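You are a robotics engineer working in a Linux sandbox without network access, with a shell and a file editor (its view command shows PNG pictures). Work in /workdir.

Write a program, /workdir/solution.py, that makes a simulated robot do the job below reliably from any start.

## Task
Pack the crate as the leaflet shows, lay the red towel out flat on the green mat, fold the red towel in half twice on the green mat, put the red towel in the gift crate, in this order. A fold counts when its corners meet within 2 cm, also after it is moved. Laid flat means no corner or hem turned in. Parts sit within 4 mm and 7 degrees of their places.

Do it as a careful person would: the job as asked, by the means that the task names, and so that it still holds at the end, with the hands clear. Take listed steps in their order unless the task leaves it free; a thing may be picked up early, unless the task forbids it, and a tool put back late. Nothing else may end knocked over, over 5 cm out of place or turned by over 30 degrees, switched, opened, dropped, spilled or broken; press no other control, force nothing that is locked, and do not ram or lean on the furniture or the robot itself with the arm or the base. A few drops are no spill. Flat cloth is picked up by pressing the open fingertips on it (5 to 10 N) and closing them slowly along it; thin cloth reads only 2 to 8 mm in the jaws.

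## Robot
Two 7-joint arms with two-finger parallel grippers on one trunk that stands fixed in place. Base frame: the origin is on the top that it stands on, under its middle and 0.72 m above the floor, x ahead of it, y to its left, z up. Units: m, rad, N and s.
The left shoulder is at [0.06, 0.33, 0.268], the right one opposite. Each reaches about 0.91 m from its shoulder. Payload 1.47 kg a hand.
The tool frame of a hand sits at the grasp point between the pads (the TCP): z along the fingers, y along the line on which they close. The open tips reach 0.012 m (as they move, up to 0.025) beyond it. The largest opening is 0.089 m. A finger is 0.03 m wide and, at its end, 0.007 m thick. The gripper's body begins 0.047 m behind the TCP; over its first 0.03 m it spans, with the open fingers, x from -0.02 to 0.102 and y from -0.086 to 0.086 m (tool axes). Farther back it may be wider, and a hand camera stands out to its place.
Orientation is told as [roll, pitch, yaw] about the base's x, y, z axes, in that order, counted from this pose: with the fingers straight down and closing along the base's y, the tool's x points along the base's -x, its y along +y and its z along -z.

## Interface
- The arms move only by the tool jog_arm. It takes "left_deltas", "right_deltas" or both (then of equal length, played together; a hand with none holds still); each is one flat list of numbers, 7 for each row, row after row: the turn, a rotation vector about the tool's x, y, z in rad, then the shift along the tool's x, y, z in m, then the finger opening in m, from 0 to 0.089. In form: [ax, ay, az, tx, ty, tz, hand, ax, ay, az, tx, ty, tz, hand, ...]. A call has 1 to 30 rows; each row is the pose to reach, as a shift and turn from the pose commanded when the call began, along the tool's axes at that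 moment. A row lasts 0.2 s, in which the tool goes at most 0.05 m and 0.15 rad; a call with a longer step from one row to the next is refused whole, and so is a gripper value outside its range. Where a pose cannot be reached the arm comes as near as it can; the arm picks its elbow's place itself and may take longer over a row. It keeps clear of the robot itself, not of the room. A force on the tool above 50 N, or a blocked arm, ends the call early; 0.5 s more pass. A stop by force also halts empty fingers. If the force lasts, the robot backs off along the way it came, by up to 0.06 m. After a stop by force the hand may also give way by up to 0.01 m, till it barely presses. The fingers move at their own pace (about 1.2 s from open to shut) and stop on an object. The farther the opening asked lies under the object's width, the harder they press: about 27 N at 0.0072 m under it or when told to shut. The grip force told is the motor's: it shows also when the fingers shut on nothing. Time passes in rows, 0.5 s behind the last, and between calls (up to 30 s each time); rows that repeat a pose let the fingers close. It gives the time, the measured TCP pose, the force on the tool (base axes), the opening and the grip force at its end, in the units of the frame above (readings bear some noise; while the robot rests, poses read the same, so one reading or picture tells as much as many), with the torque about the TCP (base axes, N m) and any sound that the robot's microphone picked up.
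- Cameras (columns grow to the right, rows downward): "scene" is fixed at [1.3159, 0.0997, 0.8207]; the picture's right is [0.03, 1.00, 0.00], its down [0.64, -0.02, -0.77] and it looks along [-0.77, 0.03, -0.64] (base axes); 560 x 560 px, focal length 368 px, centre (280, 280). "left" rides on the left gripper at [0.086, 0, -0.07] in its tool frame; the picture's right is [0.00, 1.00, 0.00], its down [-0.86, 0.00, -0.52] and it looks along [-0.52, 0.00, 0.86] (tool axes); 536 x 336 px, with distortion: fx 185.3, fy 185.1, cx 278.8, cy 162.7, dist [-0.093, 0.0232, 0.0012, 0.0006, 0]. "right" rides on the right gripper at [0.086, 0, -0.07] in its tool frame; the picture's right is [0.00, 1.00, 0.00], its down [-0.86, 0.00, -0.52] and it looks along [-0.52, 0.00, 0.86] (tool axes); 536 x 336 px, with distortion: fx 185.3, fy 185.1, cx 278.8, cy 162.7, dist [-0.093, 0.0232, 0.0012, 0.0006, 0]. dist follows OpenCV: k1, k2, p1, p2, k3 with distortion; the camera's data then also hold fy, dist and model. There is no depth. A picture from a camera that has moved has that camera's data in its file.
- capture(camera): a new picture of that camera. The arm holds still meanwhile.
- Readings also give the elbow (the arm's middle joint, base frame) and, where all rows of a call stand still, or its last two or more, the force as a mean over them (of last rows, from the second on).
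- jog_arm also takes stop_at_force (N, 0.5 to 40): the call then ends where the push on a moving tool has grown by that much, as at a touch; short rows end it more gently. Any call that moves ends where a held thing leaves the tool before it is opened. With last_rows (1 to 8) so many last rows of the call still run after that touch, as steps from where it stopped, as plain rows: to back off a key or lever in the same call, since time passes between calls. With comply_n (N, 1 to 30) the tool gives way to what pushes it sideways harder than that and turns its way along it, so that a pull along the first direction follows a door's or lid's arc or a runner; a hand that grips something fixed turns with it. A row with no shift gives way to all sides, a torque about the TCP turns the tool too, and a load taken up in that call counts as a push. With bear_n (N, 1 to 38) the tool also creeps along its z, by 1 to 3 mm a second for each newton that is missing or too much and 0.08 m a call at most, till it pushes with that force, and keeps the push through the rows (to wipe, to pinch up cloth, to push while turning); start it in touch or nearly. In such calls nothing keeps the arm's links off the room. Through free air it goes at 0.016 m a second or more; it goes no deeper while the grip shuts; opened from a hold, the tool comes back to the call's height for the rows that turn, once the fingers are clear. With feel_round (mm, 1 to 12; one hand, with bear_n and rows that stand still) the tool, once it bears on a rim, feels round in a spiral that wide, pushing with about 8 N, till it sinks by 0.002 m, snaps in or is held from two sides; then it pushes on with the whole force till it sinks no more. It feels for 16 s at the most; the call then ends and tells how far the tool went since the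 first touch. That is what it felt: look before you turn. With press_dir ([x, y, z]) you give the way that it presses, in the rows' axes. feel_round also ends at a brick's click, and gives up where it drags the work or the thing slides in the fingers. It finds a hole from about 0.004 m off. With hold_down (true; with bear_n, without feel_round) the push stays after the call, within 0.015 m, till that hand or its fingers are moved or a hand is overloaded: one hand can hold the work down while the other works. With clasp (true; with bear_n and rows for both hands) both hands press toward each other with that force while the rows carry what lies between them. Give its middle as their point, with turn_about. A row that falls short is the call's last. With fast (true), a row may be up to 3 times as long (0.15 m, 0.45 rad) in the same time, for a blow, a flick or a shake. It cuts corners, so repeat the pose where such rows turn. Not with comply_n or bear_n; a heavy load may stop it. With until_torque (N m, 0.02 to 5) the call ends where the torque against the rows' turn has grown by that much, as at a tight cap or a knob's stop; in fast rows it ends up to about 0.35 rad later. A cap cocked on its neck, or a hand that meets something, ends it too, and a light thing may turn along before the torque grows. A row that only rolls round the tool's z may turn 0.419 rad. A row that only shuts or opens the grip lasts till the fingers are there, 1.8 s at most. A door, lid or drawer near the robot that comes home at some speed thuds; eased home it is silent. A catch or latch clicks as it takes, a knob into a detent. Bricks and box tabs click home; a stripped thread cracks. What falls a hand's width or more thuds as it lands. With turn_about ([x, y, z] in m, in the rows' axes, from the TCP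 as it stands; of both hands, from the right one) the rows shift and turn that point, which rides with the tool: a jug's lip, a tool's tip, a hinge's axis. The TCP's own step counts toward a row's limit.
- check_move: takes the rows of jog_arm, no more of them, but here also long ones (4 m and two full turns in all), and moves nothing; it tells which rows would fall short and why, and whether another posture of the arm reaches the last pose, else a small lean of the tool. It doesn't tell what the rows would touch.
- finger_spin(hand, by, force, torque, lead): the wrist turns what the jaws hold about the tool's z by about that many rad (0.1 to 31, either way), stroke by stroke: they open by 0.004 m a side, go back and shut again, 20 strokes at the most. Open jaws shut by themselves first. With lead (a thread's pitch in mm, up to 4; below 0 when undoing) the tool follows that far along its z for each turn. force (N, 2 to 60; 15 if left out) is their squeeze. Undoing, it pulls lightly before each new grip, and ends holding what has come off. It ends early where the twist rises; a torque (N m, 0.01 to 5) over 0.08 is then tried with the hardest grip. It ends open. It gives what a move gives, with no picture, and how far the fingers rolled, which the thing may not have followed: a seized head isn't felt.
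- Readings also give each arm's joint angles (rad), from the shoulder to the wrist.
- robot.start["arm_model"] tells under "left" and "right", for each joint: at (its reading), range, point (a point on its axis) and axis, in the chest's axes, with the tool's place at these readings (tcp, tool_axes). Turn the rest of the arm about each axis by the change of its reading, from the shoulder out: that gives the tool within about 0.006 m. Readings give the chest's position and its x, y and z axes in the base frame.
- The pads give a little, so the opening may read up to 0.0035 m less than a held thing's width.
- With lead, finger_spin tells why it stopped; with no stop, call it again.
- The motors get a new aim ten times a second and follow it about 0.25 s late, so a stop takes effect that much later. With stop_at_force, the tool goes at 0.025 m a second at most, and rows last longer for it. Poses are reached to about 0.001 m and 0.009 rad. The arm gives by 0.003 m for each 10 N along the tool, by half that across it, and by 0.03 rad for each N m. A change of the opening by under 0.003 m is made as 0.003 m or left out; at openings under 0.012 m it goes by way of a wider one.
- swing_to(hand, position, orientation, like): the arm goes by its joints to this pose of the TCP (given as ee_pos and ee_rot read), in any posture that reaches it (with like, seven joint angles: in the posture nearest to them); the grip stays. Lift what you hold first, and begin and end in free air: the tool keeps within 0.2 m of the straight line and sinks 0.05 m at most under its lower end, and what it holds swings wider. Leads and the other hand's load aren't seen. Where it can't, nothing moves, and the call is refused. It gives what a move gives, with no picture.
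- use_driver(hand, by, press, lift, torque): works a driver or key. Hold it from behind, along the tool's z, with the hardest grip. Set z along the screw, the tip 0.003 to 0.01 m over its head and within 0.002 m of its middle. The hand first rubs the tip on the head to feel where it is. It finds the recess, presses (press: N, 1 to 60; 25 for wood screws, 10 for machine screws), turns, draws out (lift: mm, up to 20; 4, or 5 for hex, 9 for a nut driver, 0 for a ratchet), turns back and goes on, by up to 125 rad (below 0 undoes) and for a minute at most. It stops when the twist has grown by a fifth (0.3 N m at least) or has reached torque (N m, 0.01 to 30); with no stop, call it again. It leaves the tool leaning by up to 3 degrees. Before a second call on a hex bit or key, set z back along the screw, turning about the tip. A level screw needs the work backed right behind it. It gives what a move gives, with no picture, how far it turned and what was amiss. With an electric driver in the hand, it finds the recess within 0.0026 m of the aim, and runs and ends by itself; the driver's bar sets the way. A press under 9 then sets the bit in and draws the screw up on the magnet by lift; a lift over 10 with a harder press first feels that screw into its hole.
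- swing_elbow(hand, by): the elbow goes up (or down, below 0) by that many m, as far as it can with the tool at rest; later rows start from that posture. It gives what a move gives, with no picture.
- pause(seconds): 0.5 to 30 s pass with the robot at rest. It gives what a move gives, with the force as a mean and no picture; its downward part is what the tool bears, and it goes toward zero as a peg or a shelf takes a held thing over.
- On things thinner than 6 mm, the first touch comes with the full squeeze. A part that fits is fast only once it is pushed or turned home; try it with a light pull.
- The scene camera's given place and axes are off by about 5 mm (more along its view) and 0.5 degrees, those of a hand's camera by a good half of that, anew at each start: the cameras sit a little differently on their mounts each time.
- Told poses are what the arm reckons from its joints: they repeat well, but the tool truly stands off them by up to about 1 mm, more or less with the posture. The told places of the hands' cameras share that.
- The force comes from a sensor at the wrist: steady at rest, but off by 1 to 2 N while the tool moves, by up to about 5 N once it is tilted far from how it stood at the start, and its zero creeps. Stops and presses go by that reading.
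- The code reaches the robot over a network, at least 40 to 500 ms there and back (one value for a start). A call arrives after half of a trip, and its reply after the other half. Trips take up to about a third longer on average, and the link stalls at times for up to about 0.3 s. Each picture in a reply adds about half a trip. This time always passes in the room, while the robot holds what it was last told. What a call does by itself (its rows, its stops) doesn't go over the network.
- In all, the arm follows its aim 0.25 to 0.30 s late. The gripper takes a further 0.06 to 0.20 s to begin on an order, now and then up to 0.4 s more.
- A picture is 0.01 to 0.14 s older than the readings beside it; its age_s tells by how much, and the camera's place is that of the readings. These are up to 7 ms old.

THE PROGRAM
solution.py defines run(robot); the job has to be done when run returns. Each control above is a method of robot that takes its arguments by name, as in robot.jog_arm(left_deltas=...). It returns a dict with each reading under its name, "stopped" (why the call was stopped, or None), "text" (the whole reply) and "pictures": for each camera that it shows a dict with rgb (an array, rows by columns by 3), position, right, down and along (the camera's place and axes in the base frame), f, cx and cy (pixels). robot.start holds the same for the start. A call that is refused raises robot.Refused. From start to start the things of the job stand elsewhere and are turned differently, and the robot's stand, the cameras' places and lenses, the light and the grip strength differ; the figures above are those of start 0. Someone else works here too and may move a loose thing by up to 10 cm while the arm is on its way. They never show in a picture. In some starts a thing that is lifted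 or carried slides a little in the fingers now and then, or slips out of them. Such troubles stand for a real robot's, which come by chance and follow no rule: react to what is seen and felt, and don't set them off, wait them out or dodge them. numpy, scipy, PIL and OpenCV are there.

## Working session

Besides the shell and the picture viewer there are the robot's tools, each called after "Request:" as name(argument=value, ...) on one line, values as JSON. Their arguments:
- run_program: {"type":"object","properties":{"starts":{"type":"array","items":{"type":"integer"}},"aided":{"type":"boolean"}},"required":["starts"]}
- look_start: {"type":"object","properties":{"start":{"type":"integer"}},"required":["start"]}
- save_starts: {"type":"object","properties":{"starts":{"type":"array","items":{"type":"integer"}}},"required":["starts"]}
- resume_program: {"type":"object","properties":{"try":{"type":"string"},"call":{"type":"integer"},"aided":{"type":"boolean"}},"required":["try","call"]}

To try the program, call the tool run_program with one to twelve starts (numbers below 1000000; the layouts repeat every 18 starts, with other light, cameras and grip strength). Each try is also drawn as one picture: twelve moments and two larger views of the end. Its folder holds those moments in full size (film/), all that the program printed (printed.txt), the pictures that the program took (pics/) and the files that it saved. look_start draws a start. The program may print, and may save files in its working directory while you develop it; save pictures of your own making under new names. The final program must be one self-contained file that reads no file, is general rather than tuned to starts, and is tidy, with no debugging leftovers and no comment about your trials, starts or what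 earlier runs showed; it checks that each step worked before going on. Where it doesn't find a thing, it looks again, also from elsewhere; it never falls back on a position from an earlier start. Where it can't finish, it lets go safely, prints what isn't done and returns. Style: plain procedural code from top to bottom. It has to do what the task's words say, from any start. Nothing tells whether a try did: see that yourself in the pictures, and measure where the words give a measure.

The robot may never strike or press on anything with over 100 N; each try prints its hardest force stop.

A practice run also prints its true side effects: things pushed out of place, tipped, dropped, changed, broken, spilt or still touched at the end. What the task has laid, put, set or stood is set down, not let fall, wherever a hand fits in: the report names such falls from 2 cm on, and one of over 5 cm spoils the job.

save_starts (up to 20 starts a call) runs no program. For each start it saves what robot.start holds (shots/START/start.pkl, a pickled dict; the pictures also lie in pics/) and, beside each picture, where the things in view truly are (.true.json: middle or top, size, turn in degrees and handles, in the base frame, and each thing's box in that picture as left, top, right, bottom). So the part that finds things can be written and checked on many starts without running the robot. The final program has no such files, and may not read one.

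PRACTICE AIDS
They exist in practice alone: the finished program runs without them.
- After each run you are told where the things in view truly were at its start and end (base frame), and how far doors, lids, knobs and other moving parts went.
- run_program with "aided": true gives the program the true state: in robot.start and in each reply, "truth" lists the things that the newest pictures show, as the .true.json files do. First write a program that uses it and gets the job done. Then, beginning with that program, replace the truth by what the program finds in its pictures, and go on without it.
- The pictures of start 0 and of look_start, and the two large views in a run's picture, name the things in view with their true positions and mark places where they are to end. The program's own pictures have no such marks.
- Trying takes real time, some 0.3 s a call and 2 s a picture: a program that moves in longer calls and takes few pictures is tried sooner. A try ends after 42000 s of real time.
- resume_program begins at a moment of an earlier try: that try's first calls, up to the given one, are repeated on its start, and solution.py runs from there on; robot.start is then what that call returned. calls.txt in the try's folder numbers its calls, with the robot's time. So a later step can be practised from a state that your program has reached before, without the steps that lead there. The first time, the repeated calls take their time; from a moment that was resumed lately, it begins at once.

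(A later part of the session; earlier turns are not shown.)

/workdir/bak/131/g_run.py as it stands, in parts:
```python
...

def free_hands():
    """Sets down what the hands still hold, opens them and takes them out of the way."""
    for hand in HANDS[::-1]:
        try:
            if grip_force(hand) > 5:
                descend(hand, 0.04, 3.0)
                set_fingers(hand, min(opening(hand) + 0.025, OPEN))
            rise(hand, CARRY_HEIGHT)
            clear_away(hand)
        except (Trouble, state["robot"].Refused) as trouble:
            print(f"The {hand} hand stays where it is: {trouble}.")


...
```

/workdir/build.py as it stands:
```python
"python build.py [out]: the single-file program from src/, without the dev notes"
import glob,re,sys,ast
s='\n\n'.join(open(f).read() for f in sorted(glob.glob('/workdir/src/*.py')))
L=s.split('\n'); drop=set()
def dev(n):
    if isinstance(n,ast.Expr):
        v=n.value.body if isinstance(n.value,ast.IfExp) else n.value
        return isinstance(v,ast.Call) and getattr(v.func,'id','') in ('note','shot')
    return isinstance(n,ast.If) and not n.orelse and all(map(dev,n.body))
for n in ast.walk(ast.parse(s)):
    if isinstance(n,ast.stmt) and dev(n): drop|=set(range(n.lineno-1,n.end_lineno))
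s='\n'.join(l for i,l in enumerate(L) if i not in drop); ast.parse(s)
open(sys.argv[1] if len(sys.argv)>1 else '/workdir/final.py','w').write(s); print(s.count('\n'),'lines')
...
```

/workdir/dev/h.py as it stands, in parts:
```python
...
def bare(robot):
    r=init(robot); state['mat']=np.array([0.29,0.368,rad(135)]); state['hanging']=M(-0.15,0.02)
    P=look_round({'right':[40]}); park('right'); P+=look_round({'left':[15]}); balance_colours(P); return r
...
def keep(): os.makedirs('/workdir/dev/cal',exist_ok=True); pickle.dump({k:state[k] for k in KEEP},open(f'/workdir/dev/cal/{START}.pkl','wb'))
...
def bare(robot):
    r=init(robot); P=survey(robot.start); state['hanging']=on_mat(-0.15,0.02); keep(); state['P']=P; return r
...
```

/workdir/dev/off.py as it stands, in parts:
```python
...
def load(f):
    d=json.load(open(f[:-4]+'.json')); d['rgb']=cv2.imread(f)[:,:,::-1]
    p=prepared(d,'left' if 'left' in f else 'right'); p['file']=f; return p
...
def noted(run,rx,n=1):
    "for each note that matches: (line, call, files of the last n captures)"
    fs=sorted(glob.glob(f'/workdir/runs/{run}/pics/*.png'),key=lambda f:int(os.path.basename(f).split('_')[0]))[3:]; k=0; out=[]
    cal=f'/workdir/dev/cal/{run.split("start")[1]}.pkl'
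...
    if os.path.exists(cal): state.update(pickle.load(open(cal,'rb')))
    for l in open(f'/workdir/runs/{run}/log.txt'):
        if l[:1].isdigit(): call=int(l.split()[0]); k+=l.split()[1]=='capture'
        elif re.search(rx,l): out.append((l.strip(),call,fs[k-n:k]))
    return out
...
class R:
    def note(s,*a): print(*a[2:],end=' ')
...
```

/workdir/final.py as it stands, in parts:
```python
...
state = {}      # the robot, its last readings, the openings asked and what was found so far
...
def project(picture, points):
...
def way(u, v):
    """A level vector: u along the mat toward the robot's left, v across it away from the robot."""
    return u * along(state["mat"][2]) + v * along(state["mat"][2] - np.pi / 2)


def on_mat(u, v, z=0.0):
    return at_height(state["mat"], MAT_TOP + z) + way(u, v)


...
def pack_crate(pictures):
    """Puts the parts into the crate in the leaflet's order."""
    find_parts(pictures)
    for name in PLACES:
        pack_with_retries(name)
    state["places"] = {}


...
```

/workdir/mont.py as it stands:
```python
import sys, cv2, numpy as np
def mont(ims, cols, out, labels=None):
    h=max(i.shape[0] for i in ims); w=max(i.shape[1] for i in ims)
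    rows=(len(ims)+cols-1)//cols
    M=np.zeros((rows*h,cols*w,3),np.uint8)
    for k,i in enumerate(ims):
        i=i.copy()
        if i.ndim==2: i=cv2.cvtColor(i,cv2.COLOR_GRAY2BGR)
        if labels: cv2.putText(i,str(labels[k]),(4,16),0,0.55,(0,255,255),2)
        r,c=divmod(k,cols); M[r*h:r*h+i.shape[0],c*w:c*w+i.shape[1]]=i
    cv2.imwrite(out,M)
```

```bash
cd /workdir; sed -i 's/free_hands()/withdraw()/' src/g_run.py; cat >> build.py <<'E'
names=[n.name if isinstance(n,(ast.FunctionDef,ast.ClassDef)) else ast.unparse(n.targets[0]) for n in ast.parse(s).body if isinstance(n,(ast.FunctionDef,ast.ClassDef,ast.Assign))]
print('DUPLICATES',{n for n in names if names.count(n)>1})
E
python build.py; grep -n "def free_hands" -A24 src/d_pack.py; for s in 1010 1011 1014; do echo == $s; grep -E "^# " runs/131_start$s/log.txt | grep -A12 -B3 FLAT | cut -c3-100; done
```

```text
2051 lines
DUPLICATES set()
528:def free_hands(name):
529-    """Draws the hands back after a trouble, sets down what they hold, and tells where the part was last."""
530-    busy = sorted(HANDS, key=lambda hand: aim(hand)[0][2])
531-    last_seen = aim(busy[0])[0]
532-    holder = next((hand for hand in busy if any(holds_part(hand, width) for width in SIZES[name])), None)
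533-    for hand in busy:
534-        if hand != holder and aim(hand)[0][2] < SAFE_HEIGHT - 0.05:
535-            release(hand)
536-    if holder is None:
537-        return last_seen
538-    lean = norm(yaw_and_lean(aim(holder)[1])[1])
539-    return stand_aside(holder, name, lean if name in TINS and lean < 0.7 else 0.0)
540-
541-
542-def find_standing(name, last_seen):
543-    """Finds a part anew and, if it does not stand upright, stands it up."""
544-    for _ in range(3):
545-        frame = middle, axes = locate(name, last_seen)
546-        if axes[2, 2] > 0.996:
547-            state["places"][name] = np.r_[middle[:2], heading(axes[:, 0])]
548-            state["feet"][name] = middle[2] - SIZES[name][2] / 2
549-            return
550-        last_seen = stand_aside(pick_up(hand_for(name, middle), name, frame), name)
551-    raise Trouble(f"the {name} could not be stood up")
552-
== 1010
map 
gaps [0.0075 0.0064 0.0042 0.0053]
spread (-16,32,0) [0.3909 0.2744] 1.0 [0.0077 0.0062 0.0042 0.0068]
FLAT 
gathered left (161,39,0) 0.0026 26.2
gathered right (-194,25,0) 0.0026 25.7
ONCE 
crate [  38.4771  658.5915 5500.0636] 0.85
map 
FOLD (-119,17,0) [-0.0004 -0.0024] 0.998 [0.0051 0.0079 0.0047 0.0033] 
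edge (-21,23,0) (-22,22,0)
gathered left (-30,22,0) 0.0 18.5
map 
FOLD (-119,17,0) [-0.0001 -0.0025] 0.998 [0.0057 0.0078 0.0057 0.0033] 
edge (-21,23,0) (-23,23,0)
gathered left (-34,22,0) 0.0 20.7
== 1011
map 
gaps [0.0074 0.0043 0.0091 0.0021]
spread (-11,31,0) [0.3827 0.276 ] 0.988 [0.0066 0.005  0.0032 0.0023]
FLAT 
gathered left (163,35,0) 0.0024 17.5
gathered right (-184,28,0) 0.0024 27.8
ONCE 
crate [  35.8791  657.0536 5497.2748] 0.92
map 
FOLD (-122,15,0) [ 0.0002 -0.    ] 0.995 [0.0043 0.0078 0.006  0.0047] 
edge (-23,24,0) (-27,24,0)
gathered left (-35,23,0) 0.0044 28.0
crate [  36.1016  656.9986 5498.3159] 0.93
FOLD (392,60,0) [ 0.0011 -0.0006] 0.977 [0.0042 0.0101 0.0046 0.0071] 
STOWED
END 34 min 20:30
== 1014
map 
gaps [0.0038 0.0032 0.0035 0.0077]
spread (-13,39,0) [0.3897 0.2701] 0.999 [0.0057 0.0023 0.0023 0.0034]
FLAT 
gathered left (164,50,0) 0.0023 20.0
gathered right (-189,28,0) 0.0023 20.1
ONCE 
crate [  36.0013  657.4184 5498.9951] 0.9
map 
FOLD (-122,17,0) [ 0.0039 -0.0015] 0.998 [0.0078 0.0021 0.0059 0.004 ] 
edge (-22,24,0) (-25,23,0)
gathered left (-33,23,0) 0.0043 19.7
crate [  35.5753  657.3921 5498.8738] 0.95
FOLD (392,65,0) [0.001  0.0071] 0.958 [0.0055 0.0069 0.004  0.0018] 
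STOWED
END 38 min 20:34
```

```bash
cd /workdir && python - <<'E'
s=open('dev/off.py').read()
s=s.replace("    if os.path.exists(cal): state","    cal=f'/workdir/runs/{run}/cal.pkl' if os.path.exists(f'/workdir/runs/{run}/cal.pkl') else cal\n    if os.path.exists(cal): state")
open('dev/off.py','w').write(s)
E
cat > dev/t4.py <<'E'
from off import *
rows=[]
for run in sys.argv[1:]:
    N=noted(run,r'^# (FLAT|FOLD|edge)',3); ims=[]
    def top(f,c,hu,hv,z,n=300):
        p=load(f); u=np.linspace(hu,-hu,int(n*hu/hv)); v=np.linspace(hv,-hv,n)
        P=on_mat(*c,z)+u[None,:,None]*way(1,0)+v[:,None,None]*way(0,1); uv=project(p,P).astype(np.float32)
        return cv2.remap(cv2.imread(f),uv[...,0],uv[...,1],cv2.INTER_CUBIC)
    g=lambda k:[n for n in N if k in n[0]]
    ims=[top(g('FLAT')[0][2][0],(-0.01,0.035),0.22,0.165,0.002),top(g('FOLD')[0][2][-1],(-0.12,0.015),0.128,0.096,0.005),top(g('edge')[0][2][-1],(-0.12,0.015),0.128,0.096,0.005),top(g('FOLD')[-1][2][-1],(0.39,0.065),0.128,0.096,0.008)]
    rows.append(np.hstack(ims))
cv2.imwrite('/workdir/viz/a.png',np.vstack(rows))
E
cd dev; python t4.py 131_start1010 131_start1011 131_start1014
```

```text
(no output)
```

View /workdir/viz/a.png

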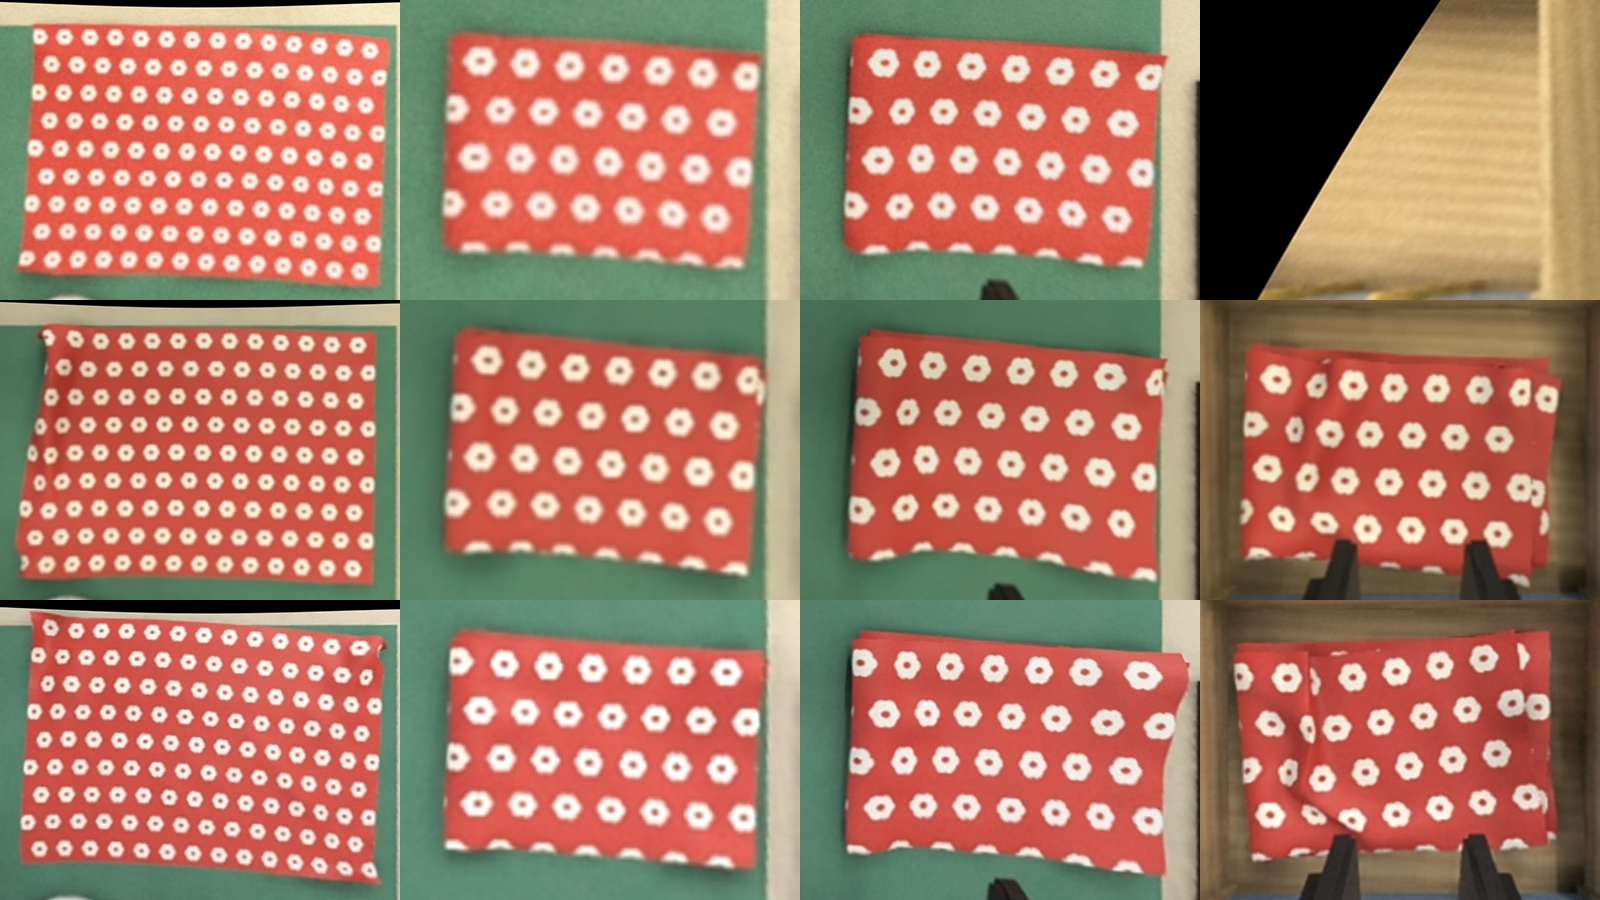

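```bash
cd /workdir && for s in 1010 1011 1014; do echo == $s; grep -A16 -m1 "^# edge" runs/131_start$s/log.txt | sed -E 's/ q=\[[^]]*\]//; s/ T=\[[^]]*\]//; s/, .press_dir.*\}//' | cut -c1-175 | head -$([ $s = 1010 ] && echo 9 || echo 17); done; grep -A8 -m1 "^# edge" runs/130*/log.txt | sed -E 's/ q=\[[^]]*\]//; s/ T=\[[^]]*\]//; s/, .press_dir.*\}//' | cut -c1-175
cat > solution.py <<'E'
import sys; sys.path.insert(0,'/workdir')
from dev.h import *
@guarded
def run(robot):
    r=bare(robot); pack_crate(state['P']); note('PACKED'); keep()
E
```

```text
== 1010
# edge (-21,23,0) (-22,22,0)
349 jog_a t=719.6 (1) l n=3 p=[0.3275, 0.3627, 0.0692] r=[-0.002, 0.0, -2.423] F=[-1.1, 0.5, -0.7] w=0.0294 g=0.0  
350 jog_a t=721.5 (3) l n=6 p=[0.3272, 0.3629, 0.0399] r=[-0.002, 0.002, -2.423] F=[-0.4, 0.3, -0.2] w=0.0294 g=0.0 {'stop_at_force': 3.0} 
351 jog_a t=723.6 (9) l n=16 p=[0.3279, 0.3628, 0.0328] r=[0.0, 0.002, -2.423] F=[-1.0, 0.2, 1.3] w=0.0294 g=0.0 {'stop_at_force': 3.0} ["stopped in row 7 (left hand): the for
352 jog_a t=725.9 (9) l n=8 p=[0.3334, 0.3573, 0.0323] r=[-0.002, -0.004, -2.417] F=[-1.9, 1.3, 7.6] w=0.0122 g=1.1 {'bear_n': 6.5 
353 jog_a t=726.8 (3) l n=1 p=[0.3325, 0.3564, 0.0354] r=[-0.004, -0.005, -2.417] F=[-0.5, 0.3, -0.2] w=0.0115 g=0.0  
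354 jog_a t=732.4 (17) l n=1 p=[0.3326, 0.3564, 0.0355] r=[-0.004, -0.005, -2.417] F=[-0.5, 0.3, -0.1] w=0.0013 g=0.7  
355 jog_a t=733.7 (5) l n=1 p=[0.3327, 0.3564, 0.0355] r=[-0.004, -0.005, -2.417] F=[-0.4, 0.2, -0.2] w=0.0064 g=0.0  
356 jog_a t=734.8 (4) l n=1 p=[0.3326, 0.3564, 0.0355] r=[-0.004, -0.005, -2.417] F=[-0.5, 0.4, -0.1] w=0.0 g=18.7  
== 1011
# edge (-23,24,0) (-27,24,0)
380 jog_a t=914.1 (1) l n=3 p=[0.3321, 0.3596, 0.0707] r=[0.0, -0.002, -2.447] F=[-0.7, -0.5, 0.6] w=0.0299 g=0.1  
381 jog_a t=916.5 (3) l n=7 p=[0.3325, 0.3598, 0.0402] r=[0.0, -0.002, -2.447] F=[-0.6, -0.5, 0.5] w=0.0299 g=0.1 {'stop_at_force': 3.0} 
382 jog_a t=919.0 (7) l n=16 p=[0.3329, 0.3598, 0.0322] r=[0.0, -0.002, -2.447] F=[-0.7, -0.5, 2.0] w=0.0299 g=0.1 {'stop_at_force': 3.0} ["stopped in row 8 (left hand): the f
383 jog_a t=922.2 (13) l n=8 p=[0.3379, 0.3527, 0.0312] r=[0.005, 0.004, -2.445] F=[-1.1, 0.4, 5.3] w=0.0133 g=0.1 {'bear_n': 6.5 
384 jog_a t=923.3 (4) l n=1 p=[0.3372, 0.3525, 0.0363] r=[0.004, 0.002, -2.445] F=[-0.5, -0.3, 0.8] w=0.0133 g=0.8  
385 jog_a t=929.2 (28) l n=1 p=[0.3373, 0.3526, 0.0363] r=[0.002, 0.0, -2.445] F=[-0.5, -0.2, 1.0] w=0.0054 g=6.2  
386 jog_a t=930.6 (7) l n=1 p=[0.3373, 0.3526, 0.0363] r=[0.002, 0.002, -2.445] F=[-0.4, -0.3, 0.8] w=0.0109 g=0.2  
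387 jog_a t=932.5 (11) l n=1 p=[0.3373, 0.3527, 0.0365] r=[0.002, 0.002, -2.445] F=[-0.7, -0.1, 1.1] w=0.0044 g=28.1  
388 jog_a t=933.7 (9) l n=1 p=[0.3369, 0.3527, 0.0466] r=[0.002, 0.002, -2.445] F=[-0.5, -0.5, 0.6] w=0.0044 g=28.0  
# gathered left (-35,23,0) 0.0044 28.0
389 jog_a t=936.3 (23) l n=8 p=[0.2734, 0.4768, 0.06] r=[0.089, 0.004, -2.353] F=[-0.5, -0.6, 0.6] w=0.0044 g=28.2  
390 jog_a t=938.4 (19) l n=6 p=[0.1957, 0.5549, 0.0952] r=[0.244, 0.0, -2.358] F=[-0.4, -0.3, 0.4] w=0.0044 g=27.4  
391 swing t=940.0 (13) l n=0 p=[0.1958, 0.5549, 0.0953] r=[0.243, 0.0, -2.358] F=[-0.6, -0.3, 0.5] w=0.0044 g=28.2 {'by': 0.3} ['left hand out of reach, approached as far as t
392 jog_a t=942.7 (23) l n=9 p=[0.1101, 0.6403, 0.0946] r=[0.251, -0.004, -2.356] F=[-0.4, -0.3, 0.3] w=0.0044 g=28.2  
393 jog_a t=946.0 (33) l n=8 p=[0.0468, 0.7032, 0.0789] r=[0.249, -0.004, -2.358] F=[-0.4, -0.3, 0.6] w=0.0044 g=28.1  
394 jog_a t=948.3 (17) l n=6 p=[0.0131, 0.7356, 0.0586] r=[0.101, 0.0, -2.353] F=[-0.5, -0.3, 0.6] w=0.0044 g=28.2  
== 1014
# edge (-22,24,0) (-25,23,0)
485 jog_a t=1038.6 (1) l n=3 p=[0.3307, 0.3611, 0.0704] r=[0.0, 0.007, -2.426] F=[-0.2, 0.4, 0.3] w=0.0304 g=0.1  
486 jog_a t=1040.7 (3) l n=7 p=[0.3312, 0.3612, 0.04] r=[0.0, 0.005, -2.426] F=[-0.3, 0.1, 0.4] w=0.0304 g=0.1 {'stop_at_force': 3.0} 
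487 jog_a t=1043.0 (8) l n=16 p=[0.3317, 0.3613, 0.0322] r=[0.002, 0.005, -2.426] F=[-1.1, 0.5, 2.4] w=0.0304 g=0.1 {'stop_at_force': 3.0} ["stopped in row 8 (left hand): the 
488 jog_a t=1045.4 (7) l n=8 p=[0.338, 0.3548, 0.032] r=[-0.002, 0.005, -2.426] F=[-1.8, 2.1, 7.1] w=0.0131 g=2.6 {'bear_n': 6.5 
489 jog_a t=1046.3 (5) l n=1 p=[0.3358, 0.3544, 0.0354] r=[-0.003, 0.004, -2.426] F=[-0.1, 0.5, -0.3] w=0.0124 g=0.8  
490 jog_a t=1048.3 (10) l n=1 p=[0.3365, 0.3543, 0.0361] r=[-0.002, 0.004, -2.426] F=[-0.1, 0.2, 0.6] w=0.0049 g=20.7  
491 jog_a t=1049.2 (7) l n=1 p=[0.3359, 0.3542, 0.0454] r=[-0.003, 0.004, -2.426] F=[0.0, 0.2, -0.1] w=0.0043 g=19.7  
# gathered left (-33,23,0) 0.0043 19.7
492 jog_a t=1051.3 (17) l n=7 p=[0.2728, 0.4787, 0.0577] r=[0.1, -0.001, -2.36] F=[-0.1, 0.0, -0.1] w=0.0043 g=19.6  
493 jog_a t=1053.3 (15) l n=6 p=[0.196, 0.5564, 0.0934] r=[0.25, -0.007, -2.362] F=[0.0, -0.1, -0.2] w=0.0043 g=20.1  
494 swing t=1054.9 (11) l n=0 p=[0.196, 0.5562, 0.0931] r=[0.248, -0.007, -2.36] F=[0.1, 0.1, 0.0] w=0.0043 g=19.9 {'by': 0.3} ['left hand out of reach, approached as far as t
495 jog_a t=1057.2 (17) l n=8 p=[0.1104, 0.6403, 0.0949] r=[0.251, 0.0, -2.353] F=[0.0, 0.3, 0.1] w=0.0043 g=20.3  
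496 jog_a t=1059.8 (17) l n=8 p=[0.0464, 0.7039, 0.0788] r=[0.251, 0.0, -2.353] F=[-0.2, 0.3, 0.2] w=0.0043 g=19.8  
497 jog_a t=1061.7 (14) l n=6 p=[0.0139, 0.737, 0.0589] r=[0.1, 0.005, -2.356] F=[-0.1, 0.2, -0.1] w=0.0043 g=19.9  
498 jog_a t=1063.1 (11) l n=3 p=[0.0047, 0.7459, 0.0454] r=[-0.002, 0.003, -2.352] F=[0.0, 0.0, 0.2] w=0.0043 g=20.2  
499 jog_a t=1064.6 (8) l n=1 p=[0.005, 0.7461, 0.0463] r=[-0.002, 0.003, -2.352] F=[-0.3, 0.3, 0.0] w=0.0356 g=0.0  
# edge (-24,19,0) (-27,19,0)
87 jog_a t=776.2 (1) l n=3 p=[0.3315, 0.3565, 0.0697] r=[0.002, 0.002, -2.405] F=[0.0, -0.4, -0.1] w=0.0303 g=0.1  
88 jog_a t=778.2 (3) l n=6 p=[0.3316, 0.3568, 0.0405] r=[0.004, 0.004, -2.405] F=[0.3, -0.3, 0.2] w=0.0303 g=0.0 {'stop_at_force': 3.0} 
89 jog_a t=780.6 (11) l n=16 p=[0.3315, 0.3569, 0.0318] r=[0.004, 0.004, -2.405] F=[-0.3, 0.1, 1.7] w=0.0303 g=0.0 {'stop_at_force': 3.0} ["stopped in row 9 (left hand): the f
90 jog_a t=783.0 (16) l n=8 p=[0.3364, 0.3503, 0.0319] r=[-0.004, 0.002, -2.395] F=[-2.1, 3.6, 6.7] w=0.0111 g=4.4 {'bear_n': 6.5 
91 jog_a t=784.0 (5) l n=1 p=[0.3358, 0.3495, 0.0363] r=[-0.003, 0.0, -2.398] F=[0.1, -0.1, -0.1] w=0.0096 g=0.6  
92 jog_a t=785.9 (10) l n=1 p=[0.3354, 0.3499, 0.0364] r=[-0.003, 0.0, -2.398] F=[-0.4, 0.1, 0.3] w=0.0048 g=28.0  
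93 jog_a t=787.0 (6) l n=1 p=[0.3355, 0.35, 0.0459] r=[-0.003, 0.0, -2.398] F=[0.0, -0.4, -0.3] w=0.0048 g=27.9  
# gathered left (-36,19,0) 0.0048 27.9
```

Request:
run_program(starts=[1008,1012,1013,1015,1016,1017], aided=true)

```text
start 1008: the program ran to its end; ended at 397 s after 236 calls; force stops 0; side effects: none; picture: runs/132_start1008/film.png
truly, at the start (base frame, m): long divider middle [0.544, 0.056, 0.031], turned -135.0 degrees; short divider middle [0.47, 0.067, 0.031], turned -135.0 degrees; short divider middle [0.428, 0.11, 0.031], turned -135.0 degrees; greeting board middle [0.527, 0.166, 0.049], turned 135.0 degrees; tea tin middle [0.68, 0.007, 0.035], turned -120.0 degrees; candle tin middle [0.754, 0.131, 0.031], turned 161.0 degrees; cocoa tin middle [0.668, 0.228, 0.033], turned 122.0 degrees; red towel middle [0.336, 0.376, 0.029], its own corners [[0.353, 0.35, 0.004], [0.265, 0.429, 0.004], [0.355, 0.317, 0.061], [0.426, 0.279, 0.004]], 21% lying open; green mat top [0.29, 0.368, 0.003], turned 135.0 degrees; gift crate leaflet middle [0.383, -0.144, 0.133], turned 133.0 degrees
truly, at the end (base frame, m): long divider middle [-0.004, 0.618, 0.03], turned -45.0 degrees; short divider middle [0.47, 0.067, 0.031], turned -135.0 degrees; short divider middle [0.103, 0.608, 0.007], turned -147.0 degrees; greeting board middle [0.527, 0.166, 0.049], turned 135.0 degrees; tea tin middle [0.68, 0.007, 0.035], turned -120.0 degrees; candle tin middle [0.754, 0.131, 0.031], turned 161.0 degrees; cocoa tin middle [0.668, 0.228, 0.033], turned 122.0 degrees; red towel middle [0.336, 0.376, 0.029], its own corners [[0.353, 0.35, 0.004], [0.265, 0.429, 0.004], [0.355, 0.317, 0.061], [0.426, 0.279, 0.004]], 21%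 lying open; green mat top [0.29, 0.368, 0.003], turned 135.0 degrees; gift crate top [0.064, 0.686, 0.005], turned 135.0 degrees; gift crate middle [0.032, 0.654, 0.021], turned 135.0 degrees; gift crate leaflet middle [0.383, -0.144, 0.133], turned 133.0 degrees
Once more: stopped in row 9 (left hand): the held thing left the tool; the commanded pose is now the measured one
Once more: the fingers met something at the first short divider
Once more: the fingers met something at the first short divider
Once more: the fingers met something at the first short divider
Once more: the fingers met something at the first short divider
Once more: the fingers met something at the first short divider
Once more: the fingers met something at the first short divider
Once more: the fingers met something at the first short divider
Once more: the fingers met something at the first short divider

start 1012: the program ran to its end; ended at 361 s after 158 calls; force stops 0; side effects: none; picture: runs/132_start1012/film.png
truly, at the start (base frame, m): long divider middle [0.544, 0.056, 0.031], turned -135.0 degrees; short divider middle [0.47, 0.067, 0.031], turned -135.0 degrees; short divider middle [0.428, 0.11, 0.031], turned -135.0 degrees; greeting board middle [0.527, 0.166, 0.049], turned 135.0 degrees; tea tin middle [0.633, 0.214, 0.035], turned 68.0 degrees; candle tin middle [0.66, 0.045, 0.031], turned -8.0 degrees; cocoa tin middle [0.594, 0.297, 0.033], turned 142.0 degrees; red towel middle [0.341, 0.31, 0.024], its own corners [[0.371, 0.285, 0.006], [0.25, 0.334, 0.004], [0.396, 0.256, 0.041], [0.481, 0.24, 0.004]], 23% lying open; green mat top [0.29, 0.368, 0.003], turned 135.0 degrees; gift crate leaflet middle [0.378, -0.112, 0.133], turned 135.0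 degrees
truly, at the end (base frame, m): long divider middle [-0.004, 0.619, 0.03], turned -45.0 degrees; short divider middle [-0.001, 0.568, 0.03], turned -135.0 degrees; short divider middle [-0.055, 0.623, 0.03], turned -135.0 degrees; greeting board middle [-0.066, 0.558, 0.065], turned -46.0 degrees; tea tin middle [0.024, 0.535, 0.04], turned -117.0 degrees; candle tin middle [-0.031, 0.592, 0.036], turned 151.0 degrees; cocoa tin middle [-0.089, 0.647, 0.038], turned -79.0 degrees; red towel middle [0.341, 0.31, 0.024], its own corners [[0.371, 0.285, 0.006], [0.25, 0.334, 0.004], [0.396, 0.256, 0.041], [0.481, 0.24, 0.004]], 23% lying open; green mat top [0.29, 0.368, 0.003], turned 135.0 degrees; gift crate top [0.066, 0.687, 0.005], turned 135.0 degrees; gift crate middle [0.033, 0.655, 0.021], turned 135.0 degrees; square stamp middle [-0.29, 0.375, 0.016], turned -33.0 degrees; oblong stamp middle [-0.346, 0.431, 0.016], turned 25.0 degrees; round stamp middle [-0.403, 0.488, 0.016], turned -45.0 degrees; gift crate leaflet middle [0.378, -0.112, 0.133], turned 135.0 degrees

start 1013: the program ran to its end; ended at 963 s after 498 calls; force stops 0; side effects: none; picture: runs/132_start1013/film.png
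truly, at the start (base frame, m): long divider middle [0.544, 0.056, 0.031], turned -135.0 degrees; short divider middle [0.47, 0.067, 0.031], turned -135.0 degrees; short divider middle [0.428, 0.11, 0.031], turned -135.0 degrees; greeting board middle [0.527, 0.166, 0.049], turned 135.0 degrees; tea tin middle [0.586, -0.022, 0.035], turned -142.0 degrees; candle tin middle [0.58, 0.261, 0.031], turned -117.0 degrees; cocoa tin middle [0.718, 0.091, 0.033], turned 60.0 degrees; red towel middle [0.299, 0.305, 0.024], its own corners [[0.327, 0.315, 0.004], [0.226, 0.309, 0.004], [0.358, 0.266, 0.037], [0.448, 0.267, 0.004]], 23% lying open; green mat top [0.29, 0.368, 0.003], turned 135.0 degrees; gift crate top [0.064, 0.686, 0.005], turned 135.0 degrees; gift crate leaflet middle [0.391, -0.132, 0.133], turned 136.0 degrees
truly, at the end (base frame, m): long divider middle [-0.008, 0.613, 0.03], turned -47.0 degrees; short divider middle [-0.006, 0.562, 0.03], turned -137.0 degrees; short divider middle [-0.06, 0.618, 0.03], turned -137.0 degrees; greeting board middle [-0.074, 0.552, 0.065], turned -47.0 degrees; tea tin middle [0.017, 0.528, 0.04], turned 16.0 degrees; candle tin middle [-0.034, 0.587, 0.036], turned 8.0 degrees; cocoa tin middle [-0.091, 0.642, 0.038], turned -146.0 degrees; red towel middle [0.299, 0.305, 0.024], its own corners [[0.327, 0.315, 0.004], [0.226, 0.309, 0.004], [0.358, 0.266, 0.037], [0.448, 0.267, 0.004]], 23% lying open; green mat top [0.29, 0.368, 0.003], turned 135.0 degrees; gift crate top [0.061, 0.68, 0.005], turned 133.0 degrees; gift crate middle [0.029, 0.649, 0.021], turned 133.0 degrees; square stamp middle [-0.29, 0.375, 0.016], turned -33.0 degrees; oblong stamp middle [-0.346, 0.431, 0.016], turned 25.0 degrees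; gift crate leaflet middle [0.391, -0.132, 0.133], turned 136.0 degrees; round stamp middle [-0.403, 0.488, 0.016], turned -45.0 degrees
Once more: stopped in row 4 (left hand): the held thing left the tool; the commanded pose is now the measured one
Once more: stopped in row 5 (left hand): the held thing left the tool; the commanded pose is now the measured one
Once more: stopped in row 5 (left hand): the held thing left the tool; the commanded pose is now the measured one
Once more: the greeting board does not stand in its place
Once more: the fingers met something at the greeting board
Once more: the fingers missed the greeting board
Once more: the fingers missed the greeting board
Once more: the fingers met something at the greeting board
Once more: the fingers met something at the greeting board
Once more: the fingers missed the greeting board
Once more: the fingers met something at the greeting board

start 1015: the program ran to its end; ended at 1289 s after 719 calls; force stops 1, the hardest at 50 N; side effects: gc sign is still touched; picture: runs/132_start1015/film.png
truly, at the start (base frame, m): long divider middle [0.65, -0.345, 0.031], turned 180.0 degrees; short divider middle [0.58, -0.285, 0.031], turned 180.0 degrees; short divider middle [0.58, -0.225, 0.031], turned 180.0 degrees; greeting board middle [0.69, -0.255, 0.049], turned 90.0 degrees; tea tin middle [0.806, -0.333, 0.035], turned 111.0 degrees; candle tin middle [0.635, -0.418, 0.031], turned 14.0 degrees; cocoa tin middle [0.758, -0.226, 0.033], turned 87.0 degrees; red towel middle [0.648, 0.08, 0.027], its own corners [[0.683, 0.072, 0.004], [0.615, 0.154, 0.004], [0.63, 0.007, 0.049], [0.678, -0.069, 0.004]], 21% lying open; green mat top [0.665, 0.055, 0.003], turned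 90.0 degrees; gift crate top [0.73, 0.44, 0.005], turned 90.0 degrees; gift crate leaflet middle [0.432, -0.325, 0.136], turned 89.0 degrees; square stamp middle [0.26, 0.47, 0.016], turned -78.0 degrees
truly, at the end (base frame, m): long divider middle [0.474, -0.146, 0.042], turned 18.0 degrees; short divider middle [0.426, -0.125, 0.037], turned 108.0 degrees; short divider middle [0.5, -0.102, 0.039], turned 108.0 degrees; greeting board middle [0.529, -0.045, 0.118], turned 0.0 degrees; tea tin middle [0.391, -0.116, 0.045], turned 81.0 degrees; candle tin middle [0.467, -0.093, 0.042], turned -6.0 degrees; cocoa tin middle [0.547, -0.075, 0.046], turned 16.0 degrees; red towel middle [0.648, 0.08, 0.027], its own corners [[0.683, 0.072, 0.004], [0.615, 0.154, 0.004], [0.63, 0.007, 0.049], [0.678, -0.069, 0.004]], 21% lying open; green mat top [0.665, 0.055, 0.003], turned 90.0 degrees; gift crate top [0.503, -0.24, 0.029], turned 18.0 degrees; gift crate middle [0.489, -0.196, 0.039], turned 18.0 degrees; gift crate leaflet middle [0.326, -0.448, 0.133], turned 127.0 degrees; blue t-shirt middle [0.136, -0.146, 0.035], its own corners (two of the hem, then the upper outer ends) [[0.091, -0.152, 0.003], [0.131, -0.159, 0.001], [0.182, -0.219, 0.001], [0.116, -0.045, 0.001]], the middle of its top edge [0.19, -0.132, 0.007], 21% lying open
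Once more: stopped in row 9 (left hand): the held thing left the tool; the commanded pose is now the measured one
Once more: the greeting board does not stand in its place
Once more: the fingers met something at the greeting board
Once more: the fingers met something at the greeting board
Once more: the fingers missed the greeting board
Once more: the fingers missed the greeting board
Once more: the fingers missed the greeting board
Once more: the fingers missed the greeting board
Once more: the fingers missed the greeting board
Once more: the fingers met something at the greeting board

start 1016: the program ran to its end; ended at 505 s after 269 calls; force stops 0; side effects: none; picture: runs/132_start1016/film.png
truly, at the start (base frame, m): long divider middle [0.544, 0.056, 0.031], turned -135.0 degrees; short divider middle [0.47, 0.067, 0.031], turned -135.0 degrees; short divider middle [0.428, 0.11, 0.031], turned -135.0 degrees; greeting board middle [0.527, 0.166, 0.049], turned 135.0 degrees; tea tin middle [0.624, 0.257, 0.035], turned -10.0 degrees; candle tin middle [0.757, 0.058, 0.031], turned -79.0 degrees; cocoa tin middle [0.55, -0.033, 0.033], turned 14.0 degrees; red towel middle [0.258, 0.347, 0.027], its own corners [[0.285, 0.37, 0.005], [0.183, 0.369, 0.004], [0.299, 0.282, 0.043], [0.373, 0.28, 0.004]], 21% lying open; green mat top [0.29, 0.368, 0.003], turned 135.0 degrees; gift crate leaflet middle [0.374, -0.138, 0.133], turned 139.0 degrees
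truly, at the end (base frame, m): long divider middle [-0.003, 0.619, 0.03], turned -45.0 degrees; short divider middle [0.0, 0.567, 0.03], turned -135.0 degrees; short divider middle [-0.055, 0.623, 0.03], turned -135.0 degrees; greeting board middle [-0.066, 0.556, 0.065], turned -45.0 degrees; tea tin middle [0.025, 0.533, 0.04], turned 132.0 degrees; candle tin middle [-0.034, 0.59, 0.036], turned 76.0 degrees; cocoa tin middle [-0.088, 0.646, 0.038], turned -176.0 degrees; red towel middle [0.258, 0.347, 0.027], its own corners [[0.285, 0.37, 0.005], [0.183, 0.369, 0.004], [0.299, 0.282, 0.043], [0.373, 0.28, 0.004]], 21% lying open; green mat top [0.29, 0.368, 0.003], turned 135.0 degrees; gift crate top [0.065, 0.686, 0.005], turned 135.0 degrees; gift crate middle [0.033, 0.655, 0.021], turned 135.0 degrees; square stamp middle [-0.29, 0.375, 0.016], turned -33.0 degrees; oblong stamp middle [-0.346, 0.431, 0.016], turned 25.0 degrees; round stamp middle [-0.403, 0.488, 0.016], turned -45.0 degrees; gift crate leaflet middle [0.374, -0.138, 0.133], turned 139.0 degrees

start 1017: the program ran to its end; ended at 333 s after 155 calls; force stops 0; side effects: none; picture: runs/132_start1017/film.png
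truly, at the start (base frame, m): long divider middle [0.544, 0.056, 0.031], turned -135.0 degrees; short divider middle [0.47, 0.067, 0.031], turned -135.0 degrees; short divider middle [0.428, 0.11, 0.031], turned -135.0 degrees; greeting board middle [0.527, 0.166, 0.049], turned 135.0 degrees; tea tin middle [0.614, 0.022, 0.035], turned -127.0 degrees; candle tin middle [0.75, 0.1, 0.031], turned 111.0 degrees; cocoa tin middle [0.626, 0.264, 0.033], turned -144.0 degrees; red towel middle [0.357, 0.331, 0.022], its own corners [[0.366, 0.36, 0.01], [0.264, 0.35, 0.004], [0.426, 0.299, 0.045], [0.482, 0.302, 0.004]], 24% lying open; green mat top [0.29, 0.368, 0.003], turned 135.0 degrees; gift crate top [0.064, 0.686, 0.005], turned 135.0 degrees; gift crate leaflet middle [0.344, -0.117, 0.133], turned 139.0 degrees
truly, at the end (base frame, m): long divider middle [-0.004, 0.618, 0.03], turned -45.0 degrees; short divider middle [-0.001, 0.567, 0.03], turned -135.0 degrees; short divider middle [-0.056, 0.621, 0.03], turned -135.0 degrees; greeting board middle [-0.067, 0.555, 0.065], turned -45.0 degrees; tea tin middle [0.024, 0.533, 0.04], turned 36.0 degrees; candle tin middle [-0.033, 0.59, 0.036], turned -96.0 degrees; cocoa tin middle [-0.088, 0.645, 0.038], turned -2.0 degrees; red towel middle [0.357, 0.331, 0.022], its own corners [[0.366, 0.36, 0.01], [0.264, 0.35, 0.004], [0.426, 0.299, 0.045], [0.482, 0.302, 0.004]], 24% lying open; green mat top [0.29, 0.368, 0.003], turned 135.0 degrees; gift crate top [0.064, 0.686, 0.005], turned 135.0 degrees; gift crate middle [0.032, 0.654, 0.021], turned 135.0 degrees; square stamp middle [-0.29, 0.375, 0.016], turned -33.0 degrees; oblong stamp middle [-0.346, 0.431, 0.016], turned 25.0 degrees; gift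 crate leaflet middle [0.344, -0.117, 0.133], turned 139.0 degrees
```

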